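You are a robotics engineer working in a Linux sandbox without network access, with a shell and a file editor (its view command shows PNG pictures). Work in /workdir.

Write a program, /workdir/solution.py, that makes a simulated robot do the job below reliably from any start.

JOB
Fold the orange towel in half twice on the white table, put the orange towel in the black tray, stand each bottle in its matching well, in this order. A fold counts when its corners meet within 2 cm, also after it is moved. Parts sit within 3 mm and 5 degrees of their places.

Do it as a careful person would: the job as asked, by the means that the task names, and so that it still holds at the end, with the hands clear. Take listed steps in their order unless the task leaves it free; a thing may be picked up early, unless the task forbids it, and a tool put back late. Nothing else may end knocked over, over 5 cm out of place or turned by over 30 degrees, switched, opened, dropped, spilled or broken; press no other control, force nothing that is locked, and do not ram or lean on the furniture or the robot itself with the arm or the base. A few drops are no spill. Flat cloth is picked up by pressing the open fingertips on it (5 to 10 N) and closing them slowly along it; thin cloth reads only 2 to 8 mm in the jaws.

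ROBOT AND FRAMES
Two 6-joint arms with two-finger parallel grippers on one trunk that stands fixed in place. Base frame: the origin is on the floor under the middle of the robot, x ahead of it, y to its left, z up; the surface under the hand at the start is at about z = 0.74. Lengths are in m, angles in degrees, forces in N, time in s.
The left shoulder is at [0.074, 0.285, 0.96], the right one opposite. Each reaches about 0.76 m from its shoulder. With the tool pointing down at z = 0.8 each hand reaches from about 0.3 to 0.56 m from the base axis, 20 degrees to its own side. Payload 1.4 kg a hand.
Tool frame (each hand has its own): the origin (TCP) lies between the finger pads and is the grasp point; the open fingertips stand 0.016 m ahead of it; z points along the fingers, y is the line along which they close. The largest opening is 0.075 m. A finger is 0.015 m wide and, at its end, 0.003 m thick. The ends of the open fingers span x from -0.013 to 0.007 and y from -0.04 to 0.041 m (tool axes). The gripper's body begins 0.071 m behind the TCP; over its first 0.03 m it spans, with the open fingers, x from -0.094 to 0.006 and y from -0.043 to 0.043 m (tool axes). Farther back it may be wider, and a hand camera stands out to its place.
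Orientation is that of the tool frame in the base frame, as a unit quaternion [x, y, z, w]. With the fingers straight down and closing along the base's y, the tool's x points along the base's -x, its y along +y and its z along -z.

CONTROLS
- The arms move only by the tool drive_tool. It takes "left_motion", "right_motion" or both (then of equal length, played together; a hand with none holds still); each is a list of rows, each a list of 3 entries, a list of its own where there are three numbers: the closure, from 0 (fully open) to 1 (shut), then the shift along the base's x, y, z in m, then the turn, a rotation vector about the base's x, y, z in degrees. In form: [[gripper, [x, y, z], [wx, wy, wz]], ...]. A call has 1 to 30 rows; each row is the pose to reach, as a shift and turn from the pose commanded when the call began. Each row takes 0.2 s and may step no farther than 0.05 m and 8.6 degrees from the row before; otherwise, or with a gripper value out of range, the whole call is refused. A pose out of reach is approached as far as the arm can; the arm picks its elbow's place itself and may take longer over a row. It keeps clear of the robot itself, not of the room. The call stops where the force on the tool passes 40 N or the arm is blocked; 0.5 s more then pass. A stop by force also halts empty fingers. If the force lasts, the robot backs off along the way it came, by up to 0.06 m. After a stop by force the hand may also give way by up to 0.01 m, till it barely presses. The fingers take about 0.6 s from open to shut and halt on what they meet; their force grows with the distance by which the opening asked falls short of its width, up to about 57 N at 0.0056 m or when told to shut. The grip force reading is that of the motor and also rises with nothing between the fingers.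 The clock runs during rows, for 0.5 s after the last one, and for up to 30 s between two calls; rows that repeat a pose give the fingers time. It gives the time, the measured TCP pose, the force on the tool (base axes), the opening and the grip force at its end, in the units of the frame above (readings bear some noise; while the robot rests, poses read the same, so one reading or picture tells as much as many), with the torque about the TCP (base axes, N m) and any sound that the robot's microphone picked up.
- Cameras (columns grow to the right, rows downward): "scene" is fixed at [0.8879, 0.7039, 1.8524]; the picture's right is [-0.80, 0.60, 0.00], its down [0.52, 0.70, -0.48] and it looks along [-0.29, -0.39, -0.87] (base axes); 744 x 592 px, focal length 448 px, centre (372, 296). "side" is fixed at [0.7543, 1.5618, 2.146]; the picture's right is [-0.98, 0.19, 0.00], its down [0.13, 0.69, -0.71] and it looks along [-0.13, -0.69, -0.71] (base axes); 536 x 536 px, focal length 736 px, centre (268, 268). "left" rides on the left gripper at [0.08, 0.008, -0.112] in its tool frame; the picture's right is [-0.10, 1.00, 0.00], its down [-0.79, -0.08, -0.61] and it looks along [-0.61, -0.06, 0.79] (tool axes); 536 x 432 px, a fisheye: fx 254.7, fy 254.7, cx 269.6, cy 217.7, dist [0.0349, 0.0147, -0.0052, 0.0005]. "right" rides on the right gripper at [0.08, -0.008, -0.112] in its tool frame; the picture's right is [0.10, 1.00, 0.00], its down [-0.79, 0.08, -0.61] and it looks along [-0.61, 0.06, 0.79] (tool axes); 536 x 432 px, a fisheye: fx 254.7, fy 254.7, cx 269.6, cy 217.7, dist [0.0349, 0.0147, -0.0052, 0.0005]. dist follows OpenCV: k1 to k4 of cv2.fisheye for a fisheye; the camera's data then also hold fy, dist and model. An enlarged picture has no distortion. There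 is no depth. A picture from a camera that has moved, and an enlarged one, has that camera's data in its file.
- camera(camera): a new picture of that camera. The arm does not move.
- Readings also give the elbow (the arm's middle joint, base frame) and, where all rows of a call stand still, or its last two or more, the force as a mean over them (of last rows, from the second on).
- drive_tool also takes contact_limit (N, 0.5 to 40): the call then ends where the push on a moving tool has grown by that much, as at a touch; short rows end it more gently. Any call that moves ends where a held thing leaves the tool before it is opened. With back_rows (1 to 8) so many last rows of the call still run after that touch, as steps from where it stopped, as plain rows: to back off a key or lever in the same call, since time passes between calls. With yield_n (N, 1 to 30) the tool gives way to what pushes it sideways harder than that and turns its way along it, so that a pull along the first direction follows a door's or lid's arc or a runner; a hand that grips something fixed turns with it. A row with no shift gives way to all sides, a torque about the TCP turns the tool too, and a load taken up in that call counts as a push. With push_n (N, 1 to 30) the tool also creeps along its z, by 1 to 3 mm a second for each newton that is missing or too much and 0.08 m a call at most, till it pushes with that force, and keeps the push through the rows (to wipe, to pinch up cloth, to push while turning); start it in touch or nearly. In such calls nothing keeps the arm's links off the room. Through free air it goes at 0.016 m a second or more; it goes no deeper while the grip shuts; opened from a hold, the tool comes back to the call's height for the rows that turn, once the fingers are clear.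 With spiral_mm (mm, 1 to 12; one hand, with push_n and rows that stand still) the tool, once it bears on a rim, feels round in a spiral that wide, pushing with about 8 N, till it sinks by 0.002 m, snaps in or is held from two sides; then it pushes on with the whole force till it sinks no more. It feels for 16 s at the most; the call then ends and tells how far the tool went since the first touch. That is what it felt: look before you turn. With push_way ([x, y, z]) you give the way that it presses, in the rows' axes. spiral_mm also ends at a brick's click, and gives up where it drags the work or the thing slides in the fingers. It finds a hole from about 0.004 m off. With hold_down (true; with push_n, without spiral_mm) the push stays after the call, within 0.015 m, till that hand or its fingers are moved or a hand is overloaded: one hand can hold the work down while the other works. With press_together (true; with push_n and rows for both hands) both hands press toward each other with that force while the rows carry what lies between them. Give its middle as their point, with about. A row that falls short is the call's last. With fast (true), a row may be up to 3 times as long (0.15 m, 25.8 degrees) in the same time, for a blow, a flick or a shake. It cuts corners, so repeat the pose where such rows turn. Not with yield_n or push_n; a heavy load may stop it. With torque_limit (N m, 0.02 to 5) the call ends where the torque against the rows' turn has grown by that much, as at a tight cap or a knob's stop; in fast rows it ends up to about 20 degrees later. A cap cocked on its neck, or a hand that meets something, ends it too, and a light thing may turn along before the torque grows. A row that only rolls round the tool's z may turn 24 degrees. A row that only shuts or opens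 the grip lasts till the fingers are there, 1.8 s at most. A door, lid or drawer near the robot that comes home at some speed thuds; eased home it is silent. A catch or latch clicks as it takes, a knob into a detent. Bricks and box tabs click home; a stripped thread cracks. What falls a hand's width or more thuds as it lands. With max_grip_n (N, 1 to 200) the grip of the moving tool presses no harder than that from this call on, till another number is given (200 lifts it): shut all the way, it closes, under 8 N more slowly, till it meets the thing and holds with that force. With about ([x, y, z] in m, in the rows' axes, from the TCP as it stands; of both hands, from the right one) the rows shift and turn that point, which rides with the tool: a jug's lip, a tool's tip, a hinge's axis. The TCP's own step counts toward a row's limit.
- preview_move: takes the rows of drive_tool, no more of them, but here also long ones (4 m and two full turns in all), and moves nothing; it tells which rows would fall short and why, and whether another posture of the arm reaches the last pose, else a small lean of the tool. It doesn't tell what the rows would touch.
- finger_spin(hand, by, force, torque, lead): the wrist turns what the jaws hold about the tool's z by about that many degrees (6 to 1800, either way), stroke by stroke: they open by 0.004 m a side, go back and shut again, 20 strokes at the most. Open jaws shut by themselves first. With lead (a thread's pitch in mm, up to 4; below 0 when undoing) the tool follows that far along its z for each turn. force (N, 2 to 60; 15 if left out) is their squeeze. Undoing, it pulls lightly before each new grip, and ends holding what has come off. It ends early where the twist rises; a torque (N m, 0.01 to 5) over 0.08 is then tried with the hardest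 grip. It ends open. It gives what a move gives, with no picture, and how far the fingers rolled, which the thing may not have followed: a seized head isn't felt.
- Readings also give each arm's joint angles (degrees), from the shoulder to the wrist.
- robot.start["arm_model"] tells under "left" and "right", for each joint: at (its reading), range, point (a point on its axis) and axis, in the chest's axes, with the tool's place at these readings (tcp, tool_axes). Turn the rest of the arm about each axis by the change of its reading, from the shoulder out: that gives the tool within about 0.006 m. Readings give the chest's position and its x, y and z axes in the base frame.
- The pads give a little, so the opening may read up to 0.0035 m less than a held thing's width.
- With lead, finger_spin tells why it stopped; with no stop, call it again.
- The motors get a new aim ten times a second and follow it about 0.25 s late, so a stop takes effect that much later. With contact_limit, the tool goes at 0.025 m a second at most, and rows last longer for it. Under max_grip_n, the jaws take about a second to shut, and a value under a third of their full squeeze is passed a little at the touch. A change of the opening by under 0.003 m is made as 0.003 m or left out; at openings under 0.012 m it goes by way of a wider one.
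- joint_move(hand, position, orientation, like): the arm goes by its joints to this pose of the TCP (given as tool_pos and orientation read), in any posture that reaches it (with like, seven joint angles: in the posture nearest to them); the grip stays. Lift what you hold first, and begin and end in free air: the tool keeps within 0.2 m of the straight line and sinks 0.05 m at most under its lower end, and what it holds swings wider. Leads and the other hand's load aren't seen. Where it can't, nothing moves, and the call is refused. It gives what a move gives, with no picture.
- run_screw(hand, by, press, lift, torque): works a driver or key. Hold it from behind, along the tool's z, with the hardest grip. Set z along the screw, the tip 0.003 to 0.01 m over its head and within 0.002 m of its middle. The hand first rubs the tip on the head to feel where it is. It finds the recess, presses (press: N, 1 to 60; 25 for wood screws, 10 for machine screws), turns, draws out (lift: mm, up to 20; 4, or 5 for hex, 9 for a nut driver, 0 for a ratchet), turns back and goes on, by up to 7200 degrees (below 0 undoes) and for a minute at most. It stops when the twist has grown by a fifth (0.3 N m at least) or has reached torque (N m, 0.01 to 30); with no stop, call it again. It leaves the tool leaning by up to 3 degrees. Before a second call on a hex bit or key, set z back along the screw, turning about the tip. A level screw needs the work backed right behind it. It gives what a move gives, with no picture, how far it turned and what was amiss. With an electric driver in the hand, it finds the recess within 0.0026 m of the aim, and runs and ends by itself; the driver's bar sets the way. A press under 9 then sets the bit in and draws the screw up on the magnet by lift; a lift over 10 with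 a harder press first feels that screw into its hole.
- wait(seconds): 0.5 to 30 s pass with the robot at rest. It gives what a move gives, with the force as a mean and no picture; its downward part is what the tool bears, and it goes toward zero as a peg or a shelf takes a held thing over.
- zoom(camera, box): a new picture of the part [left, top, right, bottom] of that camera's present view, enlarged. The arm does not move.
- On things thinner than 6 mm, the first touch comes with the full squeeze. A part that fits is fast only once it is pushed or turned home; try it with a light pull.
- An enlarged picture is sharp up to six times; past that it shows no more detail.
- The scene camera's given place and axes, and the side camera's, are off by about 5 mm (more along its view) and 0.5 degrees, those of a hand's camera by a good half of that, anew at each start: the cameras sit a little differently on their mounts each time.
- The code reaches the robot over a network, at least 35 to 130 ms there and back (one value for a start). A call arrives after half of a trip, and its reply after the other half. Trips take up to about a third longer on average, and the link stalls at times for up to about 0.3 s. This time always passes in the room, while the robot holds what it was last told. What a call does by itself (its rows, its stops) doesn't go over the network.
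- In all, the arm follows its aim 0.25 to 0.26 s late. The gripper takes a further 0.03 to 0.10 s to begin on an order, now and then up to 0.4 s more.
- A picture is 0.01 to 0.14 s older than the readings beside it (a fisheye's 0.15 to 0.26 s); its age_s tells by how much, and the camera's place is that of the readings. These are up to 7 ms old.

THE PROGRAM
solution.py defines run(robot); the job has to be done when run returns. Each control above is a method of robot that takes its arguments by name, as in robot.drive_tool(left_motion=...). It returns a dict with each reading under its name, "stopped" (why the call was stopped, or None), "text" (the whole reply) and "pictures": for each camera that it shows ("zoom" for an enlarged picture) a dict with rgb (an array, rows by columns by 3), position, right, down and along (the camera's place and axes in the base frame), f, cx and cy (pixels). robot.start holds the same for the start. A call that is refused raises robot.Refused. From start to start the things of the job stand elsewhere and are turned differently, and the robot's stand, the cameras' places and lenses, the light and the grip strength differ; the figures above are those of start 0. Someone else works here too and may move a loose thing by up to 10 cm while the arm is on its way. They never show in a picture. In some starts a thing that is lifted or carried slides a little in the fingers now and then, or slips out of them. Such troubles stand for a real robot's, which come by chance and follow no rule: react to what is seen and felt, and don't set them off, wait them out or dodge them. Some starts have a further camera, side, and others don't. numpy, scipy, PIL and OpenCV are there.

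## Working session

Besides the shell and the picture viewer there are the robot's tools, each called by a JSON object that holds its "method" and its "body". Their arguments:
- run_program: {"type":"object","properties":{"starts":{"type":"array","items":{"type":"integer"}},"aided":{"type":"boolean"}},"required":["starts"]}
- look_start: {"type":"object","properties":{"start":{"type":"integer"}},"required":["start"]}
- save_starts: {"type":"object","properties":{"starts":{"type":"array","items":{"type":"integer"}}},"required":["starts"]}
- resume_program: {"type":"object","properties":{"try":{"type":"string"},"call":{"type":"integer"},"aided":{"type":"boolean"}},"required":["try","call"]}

Start 0 reads:
time: 0.0
left_tool_pos: [0.2737, 0.0223, 0.9589]
left_orientation: [0.002, 1.0, -0.001, 0.005]
left_contact_force: [-0.5, 0.7, -0.2]
left_wrist_torque: [0.02, -0.01, -0.01]
left_width: 0.075
left_grasp_force: 0.0
left_joint angles: [47.3, 23.4, 0.0, 81.0, 75.2, 90.4, 47.2]
left_elbow: [0.145, 0.2078, 1.2018]
right_tool_pos: [0.3493, -0.276, 0.9586]
right_orientation: [0.001, 1.0, 0.003, 0.002]
right_contact_force: [0.4, -0.8, -0.3]
right_wrist_torque: [0.01, -0.01, -0.02]
right_width: 0.075
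right_grasp_force: 0.1
right_joint angles: [4.0, 13.6, 0.0, 94.2, 72.1, 89.7, 4.0]
right_elbow: [0.1419, -0.2941, 1.2169]
chest position: [-0.0002, 0.0, 0.9601]
chest axes: [[1.0, -0.0004, 0.0], [0.0004, 1.0, 0.0], [0.0, 0.0, 1.0]]
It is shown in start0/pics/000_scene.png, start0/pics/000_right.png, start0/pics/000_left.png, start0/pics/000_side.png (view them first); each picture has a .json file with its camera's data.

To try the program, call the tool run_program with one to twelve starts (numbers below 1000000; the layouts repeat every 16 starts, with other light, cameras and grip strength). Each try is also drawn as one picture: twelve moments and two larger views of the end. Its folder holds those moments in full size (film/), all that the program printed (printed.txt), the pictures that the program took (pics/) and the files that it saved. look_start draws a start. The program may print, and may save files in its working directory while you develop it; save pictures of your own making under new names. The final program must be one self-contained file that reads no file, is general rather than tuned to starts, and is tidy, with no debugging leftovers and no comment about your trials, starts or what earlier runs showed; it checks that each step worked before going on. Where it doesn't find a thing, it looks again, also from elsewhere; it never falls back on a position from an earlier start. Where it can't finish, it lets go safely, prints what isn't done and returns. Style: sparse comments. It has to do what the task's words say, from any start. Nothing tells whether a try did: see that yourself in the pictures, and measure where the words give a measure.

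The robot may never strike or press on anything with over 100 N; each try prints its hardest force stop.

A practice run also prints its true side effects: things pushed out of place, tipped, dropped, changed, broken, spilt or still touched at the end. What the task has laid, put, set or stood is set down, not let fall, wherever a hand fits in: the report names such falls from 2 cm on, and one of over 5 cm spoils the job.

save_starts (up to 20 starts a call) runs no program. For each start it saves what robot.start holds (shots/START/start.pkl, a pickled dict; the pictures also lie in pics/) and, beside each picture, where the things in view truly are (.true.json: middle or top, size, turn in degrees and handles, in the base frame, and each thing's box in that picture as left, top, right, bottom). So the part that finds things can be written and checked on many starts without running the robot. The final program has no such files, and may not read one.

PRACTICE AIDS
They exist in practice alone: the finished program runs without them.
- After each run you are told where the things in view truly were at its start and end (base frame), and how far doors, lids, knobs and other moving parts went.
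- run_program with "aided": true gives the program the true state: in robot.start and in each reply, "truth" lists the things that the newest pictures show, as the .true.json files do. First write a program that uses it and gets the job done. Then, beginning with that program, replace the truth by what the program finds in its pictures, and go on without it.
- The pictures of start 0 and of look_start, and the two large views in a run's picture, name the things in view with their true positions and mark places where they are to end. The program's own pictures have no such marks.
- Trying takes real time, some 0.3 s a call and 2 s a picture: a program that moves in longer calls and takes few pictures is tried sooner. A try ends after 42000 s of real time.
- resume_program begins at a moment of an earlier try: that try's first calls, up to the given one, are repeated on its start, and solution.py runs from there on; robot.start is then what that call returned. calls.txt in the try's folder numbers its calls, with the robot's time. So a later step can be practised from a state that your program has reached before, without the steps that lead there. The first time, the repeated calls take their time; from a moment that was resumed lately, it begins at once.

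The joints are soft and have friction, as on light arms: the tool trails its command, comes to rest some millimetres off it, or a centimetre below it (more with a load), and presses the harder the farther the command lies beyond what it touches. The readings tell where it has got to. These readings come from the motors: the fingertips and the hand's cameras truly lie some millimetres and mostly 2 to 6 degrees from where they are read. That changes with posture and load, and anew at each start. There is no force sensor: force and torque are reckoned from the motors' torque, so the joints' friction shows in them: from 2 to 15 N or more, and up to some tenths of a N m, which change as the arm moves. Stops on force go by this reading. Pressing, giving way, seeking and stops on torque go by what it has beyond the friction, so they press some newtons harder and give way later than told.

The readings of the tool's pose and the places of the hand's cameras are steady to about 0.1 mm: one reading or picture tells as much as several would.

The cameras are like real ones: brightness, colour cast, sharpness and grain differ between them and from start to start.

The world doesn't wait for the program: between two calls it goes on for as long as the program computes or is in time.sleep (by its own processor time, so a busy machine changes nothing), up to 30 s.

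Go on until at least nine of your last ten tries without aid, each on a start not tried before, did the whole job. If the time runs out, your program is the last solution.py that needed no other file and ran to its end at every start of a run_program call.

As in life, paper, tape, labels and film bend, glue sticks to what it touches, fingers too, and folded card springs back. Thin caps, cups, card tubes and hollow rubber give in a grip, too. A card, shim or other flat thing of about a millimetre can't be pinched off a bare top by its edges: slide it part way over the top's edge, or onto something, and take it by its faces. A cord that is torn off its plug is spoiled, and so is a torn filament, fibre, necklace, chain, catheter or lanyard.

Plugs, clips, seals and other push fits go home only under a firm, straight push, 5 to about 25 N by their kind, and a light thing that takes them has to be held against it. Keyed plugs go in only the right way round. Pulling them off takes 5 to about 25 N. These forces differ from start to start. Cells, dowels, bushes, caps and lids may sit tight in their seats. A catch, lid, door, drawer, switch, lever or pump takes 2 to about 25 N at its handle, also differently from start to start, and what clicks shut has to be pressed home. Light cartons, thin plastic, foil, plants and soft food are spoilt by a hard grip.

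```bash
cd /workdir; ls -laR . | head -50; for f in start0/pics/*.json; do echo $f; cat $f; echo; done; nproc; free -g; python3 -c "import sys, numpy, scipy, cv2, PIL; print(sys.version, numpy.__version__, scipy.__version__, cv2.__version__, PIL.__version__)"; pip list 2>/dev/null
```

```text
.:
total 16
drwxr-xr-x  4 agent agent 4096 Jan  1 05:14 .
drwxr-xr-x 22 root  root  4096 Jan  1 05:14 ..
drwxr-xr-x  2 agent agent 4096 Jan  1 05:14 pics
drwxr-xr-x  3 agent agent 4096 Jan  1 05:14 start0

./pics:
total 8
drwxr-xr-x 2 agent agent 4096 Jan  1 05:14 .
drwxr-xr-x 4 agent agent 4096 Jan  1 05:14 ..

./start0:
total 12
drwxr-xr-x 3 agent agent 4096 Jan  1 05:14 .
drwxr-xr-x 4 agent agent 4096 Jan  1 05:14 ..
drwxr-xr-x 2 agent agent 4096 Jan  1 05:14 pics

./start0/pics:
total 1732
drwxr-xr-x 2 agent agent   4096 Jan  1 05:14 .
drwxr-xr-x 3 agent agent   4096 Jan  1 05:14 ..
-rw-r--r-- 1 agent agent    275 Jan  1  1970 000_left.json
-rw-r--r-- 1 agent agent 330209 Jan  1  1970 000_left.png
-rw-r--r-- 1 agent agent    273 Jan  1  1970 000_right.json
-rw-r--r-- 1 agent agent 327960 Jan  1  1970 000_right.png
-rw-r--r-- 1 agent agent    192 Jan  1  1970 000_scene.json
-rw-r--r-- 1 agent agent 624644 Jan  1  1970 000_scene.png
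-rw-r--r-- 1 agent agent    195 Jan  1  1970 000_side.json
-rw-r--r-- 1 agent agent 456143 Jan  1  1970 000_side.png
start0/pics/000_left.json
{"position": [0.1923, 0.0303, 1.0688], "right": [0.1008, 0.9949, 0.0007], "down": [0.7812, -0.0795, 0.6192], "along": [0.6161, -0.0619, -0.7852], "f": 254.7, "cx": 269.6, "cy": 217.7, "fy": 254.7, "dist": [0.0349, 0.0147, -0.0052, 0.0005], "model": "fisheye", "age_s": 0.235}
start0/pics/000_right.json
{"position": [0.2683, -0.2849, 1.0705], "right": [-0.0962, 0.9953, 0.0072], "down": [0.786, 0.0716, 0.614], "along": [0.6107, 0.0648, -0.7893], "f": 254.7, "cx": 269.6, "cy": 217.7, "fy": 254.7, "dist": [0.0349, 0.0147, -0.0052, 0.0005], "model": "fisheye", "age_s": 0.168}
start0/pics/000_scene.json
{"position": [0.8879, 0.7039, 1.8524], "right": [-0.8, 0.5999, 0.0], "down": [0.5249, 0.7, -0.4842], "along": [-0.2905, -0.3874, -0.8749], "f": 448.3, "cx": 372.0, "cy": 296.0, "age_s": 0.126}
start0/pics/000_side.json
{"position": [0.7543, 1.5618, 2.146], "right": [-0.9819, 0.1892, 0.0], "down": [0.1338, 0.6944, -0.707], "along": [-0.1337, -0.6943, -0.7072], "f": 736.3, "cx": 268.0, "cy": 268.0, "age_s": 0.12}
2
               total        used        free      shared  buff/cache   available
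Mem:               3           0           3           0           0           3
Swap:              0           0           0
3.13.15 (main, Aug  5 2026, 12:25:43) [GCC 15.3.0] 2.3.5 1.16.1 4.12.0 12.3.0
```

View /workdir/start0/pics/000_scene.png

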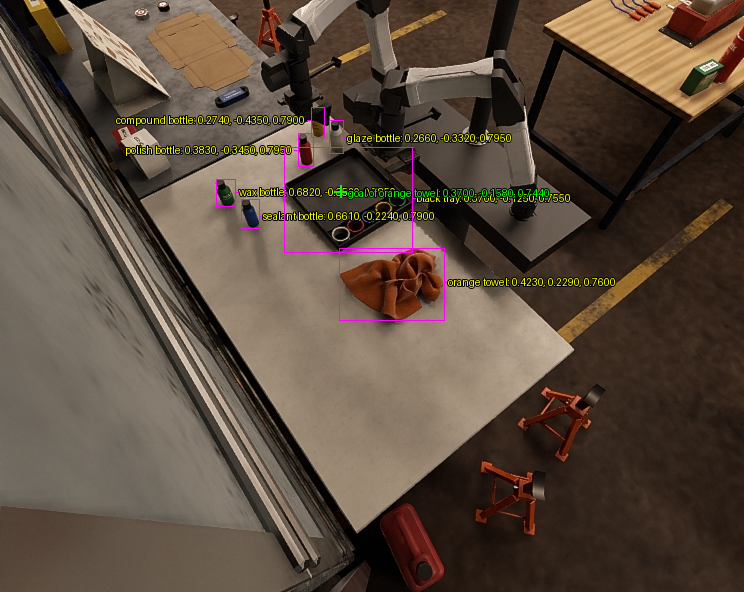

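View /workdir/start0/pics/000_right.png

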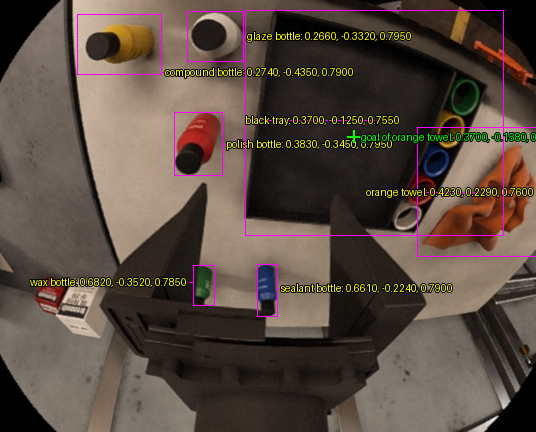

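View /workdir/start0/pics/000_left.png

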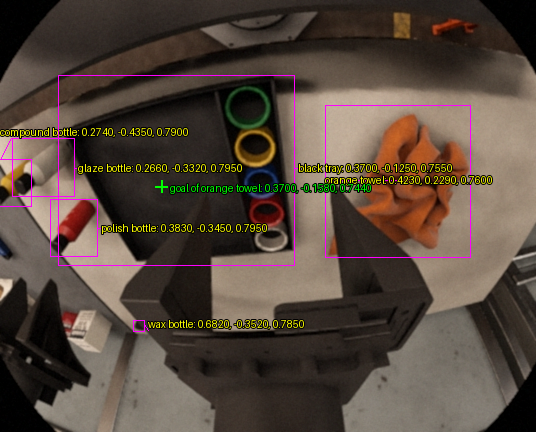

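View /workdir/start0/pics/000_side.png

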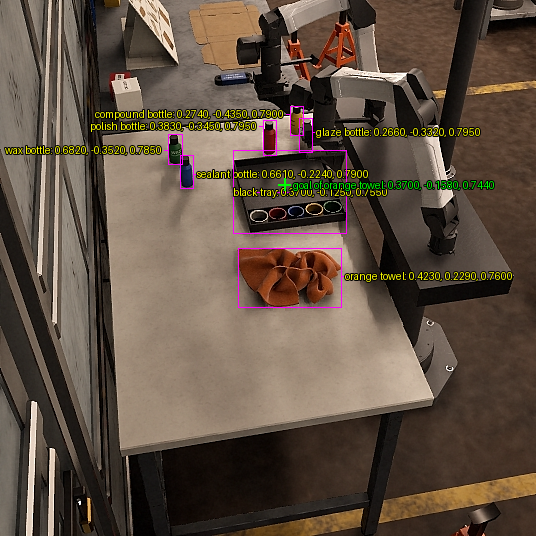

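{"method": "save_starts", "body": {"starts": [0,1,2,3,4,5,6,7,8,9,10,11,12,13,14,15]}}

```text
shots/0: start.pkl, pics/000_scene.true.json, pics/000_right.true.json, pics/000_left.true.json, pics/000_side.true.json
shots/1: start.pkl, pics/000_scene.true.json, pics/000_right.true.json, pics/000_left.true.json, pics/000_side.true.json
shots/2: start.pkl, pics/000_scene.true.json, pics/000_right.true.json, pics/000_left.true.json, pics/000_side.true.json
shots/3: start.pkl, pics/000_scene.true.json, pics/000_right.true.json, pics/000_left.true.json, pics/000_side.true.json
shots/4: start.pkl, pics/000_scene.true.json, pics/000_right.true.json, pics/000_left.true.json, pics/000_side.true.json
shots/5: start.pkl, pics/000_scene.true.json, pics/000_right.true.json, pics/000_left.true.json, pics/000_side.true.json
shots/6: start.pkl, pics/000_scene.true.json, pics/000_right.true.json, pics/000_left.true.json, pics/000_side.true.json
shots/7: start.pkl, pics/000_scene.true.json, pics/000_right.true.json, pics/000_left.true.json, pics/000_side.true.json
shots/8: start.pkl, pics/000_scene.true.json, pics/000_right.true.json, pics/000_left.true.json, pics/000_side.true.json
shots/9: start.pkl, pics/000_scene.true.json, pics/000_right.true.json, pics/000_left.true.json, pics/000_side.true.json
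shots/10: start.pkl, pics/000_scene.true.json, pics/000_right.true.json, pics/000_left.true.json, pics/000_side.true.json
shots/11: start.pkl, pics/000_scene.true.json, pics/000_right.true.json, pics/000_left.true.json, pics/000_side.true.json
shots/12: start.pkl, pics/000_scene.true.json, pics/000_right.true.json, pics/000_left.true.json, pics/000_side.true.json
shots/13: start.pkl, pics/000_scene.true.json, pics/000_right.true.json, pics/000_left.true.json, pics/000_side.true.json
shots/14: start.pkl, pics/000_scene.true.json, pics/000_right.true.json, pics/000_left.true.json, pics/000_side.true.json
shots/15: start.pkl, pics/000_scene.true.json, pics/000_right.true.json, pics/000_left.true.json, pics/000_side.true.json
```

```bash
cd /workdir; ls shots/0/pics; cat shots/0/pics/000_scene.true.json; echo; python3 -c "
import pickle, numpy as np
s=pickle.load(open('shots/0/start.pkl','rb'))
for k,v in s.items():
    if k=='pictures':
        for c,p in v.items(): print(c,{a:(b if a!='rgb' else b.shape) for a,b in p.items()})
    else: print(k,':',v)
"
```

```text
000_left.json
000_left.png
000_left.true.json
000_right.json
000_right.png
000_right.true.json
000_scene.json
000_scene.png
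000_scene.true.json
000_side.json
000_side.png
000_side.true.json
{"time_s": 0.0, "things": [{"name": "orange towel", "centre": [0.423, 0.229, 0.76], "corners": [[0.557, 0.095, 0.746], [0.535, 0.298, 0.781], [0.341, 0.305, 0.747], [0.308, 0.188, 0.743]], "top_z": 0.813, "own_corners": [[0.398, 0.278, 0.743], [0.293, 0.218, 0.743], [0.557, 0.095, 0.746], [0.434, 0.325, 0.747]], "lies_open": 0.35, "box": [339, 248, 444, 320]}, {"name": "white table", "top": [0.55, 0.065, 0.74], "size": [1.19, 0.71], "yaw": -90.0}, {"name": "black tray", "top": [0.37, -0.158, 0.744], "size": [0.232, 0.268], "yaw": -90.0}, {"name": "glaze bottle", "centre": [0.266, -0.332, 0.795], "size": [0.042, 0.042, 0.11], "yaw": 4.0, "tilt": 0, "foot_top_z": [0.74, 0.85], "box": [329, 120, 343, 153]}, {"name": "polish bottle", "centre": [0.383, -0.345, 0.795], "size": [0.04, 0.04, 0.11], "yaw": -53.0, "tilt": 0, "foot_top_z": [0.74, 0.85], "box": [298, 133, 313, 166]}, {"name": "sealant bottle", "centre": [0.661, -0.224, 0.79], "size": [0.036, 0.036, 0.1], "yaw": -32.0, "tilt": 0, "foot_top_z": [0.74, 0.84], "box": [241, 199, 259, 228]}, {"name": "compound bottle", "centre": [0.274, -0.435, 0.79], "size": [0.04, 0.04, 0.1], "yaw": 103.0, "tilt": 0, "foot_top_z": [0.74, 0.84], "box": [311, 107, 324, 137]}, {"name": "wax bottle", "centre": [0.682, -0.352, 0.785], "size": [0.042, 0.042, 0.09], "yaw": -171.0, "tilt": 0, "foot_top_z": [0.74, 0.83], "box": [216, 179, 235, 206]}, {"name": "black tray", "centre": [0.37, -0.125, 0.755], "size": [0.31, 0.28, 0.03], "yaw": -90.0, "tilt": 0, "foot_top_z": [0.74, 0.77], "box": [284, 147, 412, 252]}]}
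stopped : None
text : time: 0.0
left_tool_pos: [0.2737, 0.0223, 0.9589]
left_orientation: [0.002, 1.0, -0.001, 0.005]
left_contact_force: [-0.5, 0.7, -0.2]
left_wrist_torque: [0.02, -0.01, -0.01]
left_width: 0.075
left_grasp_force: 0.0
left_joint angles: [47.3, 23.4, 0.0, 81.0, 75.2, 90.4, 47.2]
left_elbow: [0.145, 0.2078, 1.2018]
right_tool_pos: [0.3493, -0.276, 0.9586]
right_orientation: [0.001, 1.0, 0.003, 0.002]
right_contact_force: [0.4, -0.8, -0.3]
right_wrist_torque: [0.01, -0.01, -0.02]
right_width: 0.075
right_grasp_force: 0.1
right_joint angles: [4.0, 13.6, 0.0, 94.2, 72.1, 89.7, 4.0]
right_elbow: [0.1419, -0.2941, 1.2169]
chest position: [-0.0002, 0.0, 0.9601]
chest axes: [[1.0, -0.0004, 0.0], [0.0004, 1.0, 0.0], [0.0, 0.0, 1.0]]
time : 0.0
left_tool_pos : [0.2737, 0.0223, 0.9589]
left_orientation : [0.002, 1.0, -0.001, 0.005]
left_contact_force : [-0.5, 0.7, -0.2]
left_wrist_torque : [0.02, -0.01, -0.01]
left_width : 0.075
left_grasp_force : 0.0
left_joint angles : [47.3, 23.4, 0.0, 81.0, 75.2, 90.4, 47.2]
left_elbow : [0.145, 0.2078, 1.2018]
right_tool_pos : [0.3493, -0.276, 0.9586]
right_orientation : [0.001, 1.0, 0.003, 0.002]
right_contact_force : [0.4, -0.8, -0.3]
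right_wrist_torque : [0.01, -0.01, -0.02]
right_width : 0.075
right_grasp_force : 0.1
right_joint angles : [4.0, 13.6, 0.0, 94.2, 72.1, 89.7, 4.0]
right_elbow : [0.1419, -0.2941, 1.2169]
chest position : [-0.0002, 0.0, 0.9601]
chest axes : [[1.0, -0.0004, 0.0], [0.0004, 1.0, 0.0], [0.0, 0.0, 1.0]]
scene {'position': array([0.8879, 0.7039, 1.8524]), 'right': array([-0.8   ,  0.5999,  0.    ]), 'down': array([ 0.5249,  0.7   , -0.4842]), 'along': array([-0.2905, -0.3874, -0.8749]), 'f': 448.3, 'cx': 372.0, 'cy': 296.0, 'age_s': 0.126, 'rgb': (592, 744, 3)}
right {'position': array([ 0.2683, -0.2849,  1.0705]), 'right': array([-0.0962,  0.9953,  0.0072]), 'down': array([0.786 , 0.0716, 0.614 ]), 'along': array([ 0.6107,  0.0648, -0.7893]), 'f': 254.7, 'cx': 269.6, 'cy': 217.7, 'fy': 254.7, 'dist': array([ 0.0349,  0.0147, -0.0052,  0.0005]), 'model': 'fisheye', 'age_s': 0.168, 'rgb': (432, 536, 3)}
left {'position': array([0.1923, 0.0303, 1.0688]), 'right': array([1.008e-01, 9.949e-01, 7.000e-04]), 'down': array([ 0.7812, -0.0795,  0.6192]), 'along': array([ 0.6161, -0.0619, -0.7852]), 'f': 254.7, 'cx': 269.6, 'cy': 217.7, 'fy': 254.7, 'dist': array([ 0.0349,  0.0147, -0.0052,  0.0005]), 'model': 'fisheye', 'age_s': 0.235, 'rgb': (432, 536, 3)}
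side {'position': array([0.7543, 1.5618, 2.146 ]), 'right': array([-0.9819,  0.1892,  0.    ]), 'down': array([ 0.1338,  0.6944, -0.707 ]), 'along': array([-0.1337, -0.6943, -0.7072]), 'f': 736.3, 'cx': 268.0, 'cy': 268.0, 'age_s': 0.12, 'rgb': (536, 536, 3)}
arm_model : {'left': {'at': [47.33, 23.35, 0.0, 80.97, 75.17, 90.38, 47.15], 'range': [[-148.0, 173.0], [-88.0, 118.0], [0.0, 0.0], [2.0, 175.0], [-88.0, 88.0], [2.0, 178.0], [-118.0, 118.0]], 'point': [[0.06, 0.3, -0.0409], [0.0735, 0.2853, 0.0], [0.0735, 0.2853, 0.0], [0.1445, 0.2083, 0.2424], [0.3154, 0.0229, 0.2399], [0.3426, -0.0066, 0.1663], [0.3163, 0.0223, 0.1306]], 'axis': [[0.0, 0.0, -1.0], [0.7353, 0.6778, 0.0], [0.0, 0.0, 0.0], [0.7353, 0.6778, 0.0], [0.7353, 0.6778, 0.0], [0.6777, -0.7353, 0.0088], [-0.0108, 0.002, 0.9999]], 'slides': [False, False, False, False, False, False, False], 'tcp': [0.2737, 0.0222, -0.0009], 'tool_axes': [[-0.9999, 0.0031, -0.0108], [0.0031, 1.0, -0.002], [0.0108, -0.002, -0.9999]]}, 'right': {'at': [3.98, 13.55, 0.0, 94.19, 72.05, 89.67, 4.02], 'range': [[-148.0, 173.0], [-88.0, 118.0], [0.0, 0.0], [2.0, 175.0], [-88.0, 88.0], [2.0, 178.0], [-118.0, 118.0]], 'point': [[0.06, -0.3, -0.0409], [0.08, -0.2986, 0.0], [0.08, -0.2986, 0.0], [0.1417, -0.2943, 0.2566], [0.3927, -0.2768, 0.2391], [0.4324, -0.2741, 0.1652], [0.3931, -0.2766, 0.1298]], 'axis': [[0.0, 0.0, 1.0], [-0.0694, 0.9976, 0.0], [0.0, 0.0, 0.0], [-0.0694, 0.9976, 0.0], [-0.0694, 0.9976, 0.0], [-0.9976, -0.0694, -0.0034], [0.003, 0.006, -1.0]], 'slides': [False, False, False, False, False, False, False], 'tcp': [0.3495, -0.2758, -0.0013], 'tool_axes': [[-1.0, 0.0007, -0.003], [0.0006, 1.0, 0.006], [0.003, 0.006, -1.0]]}}
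```

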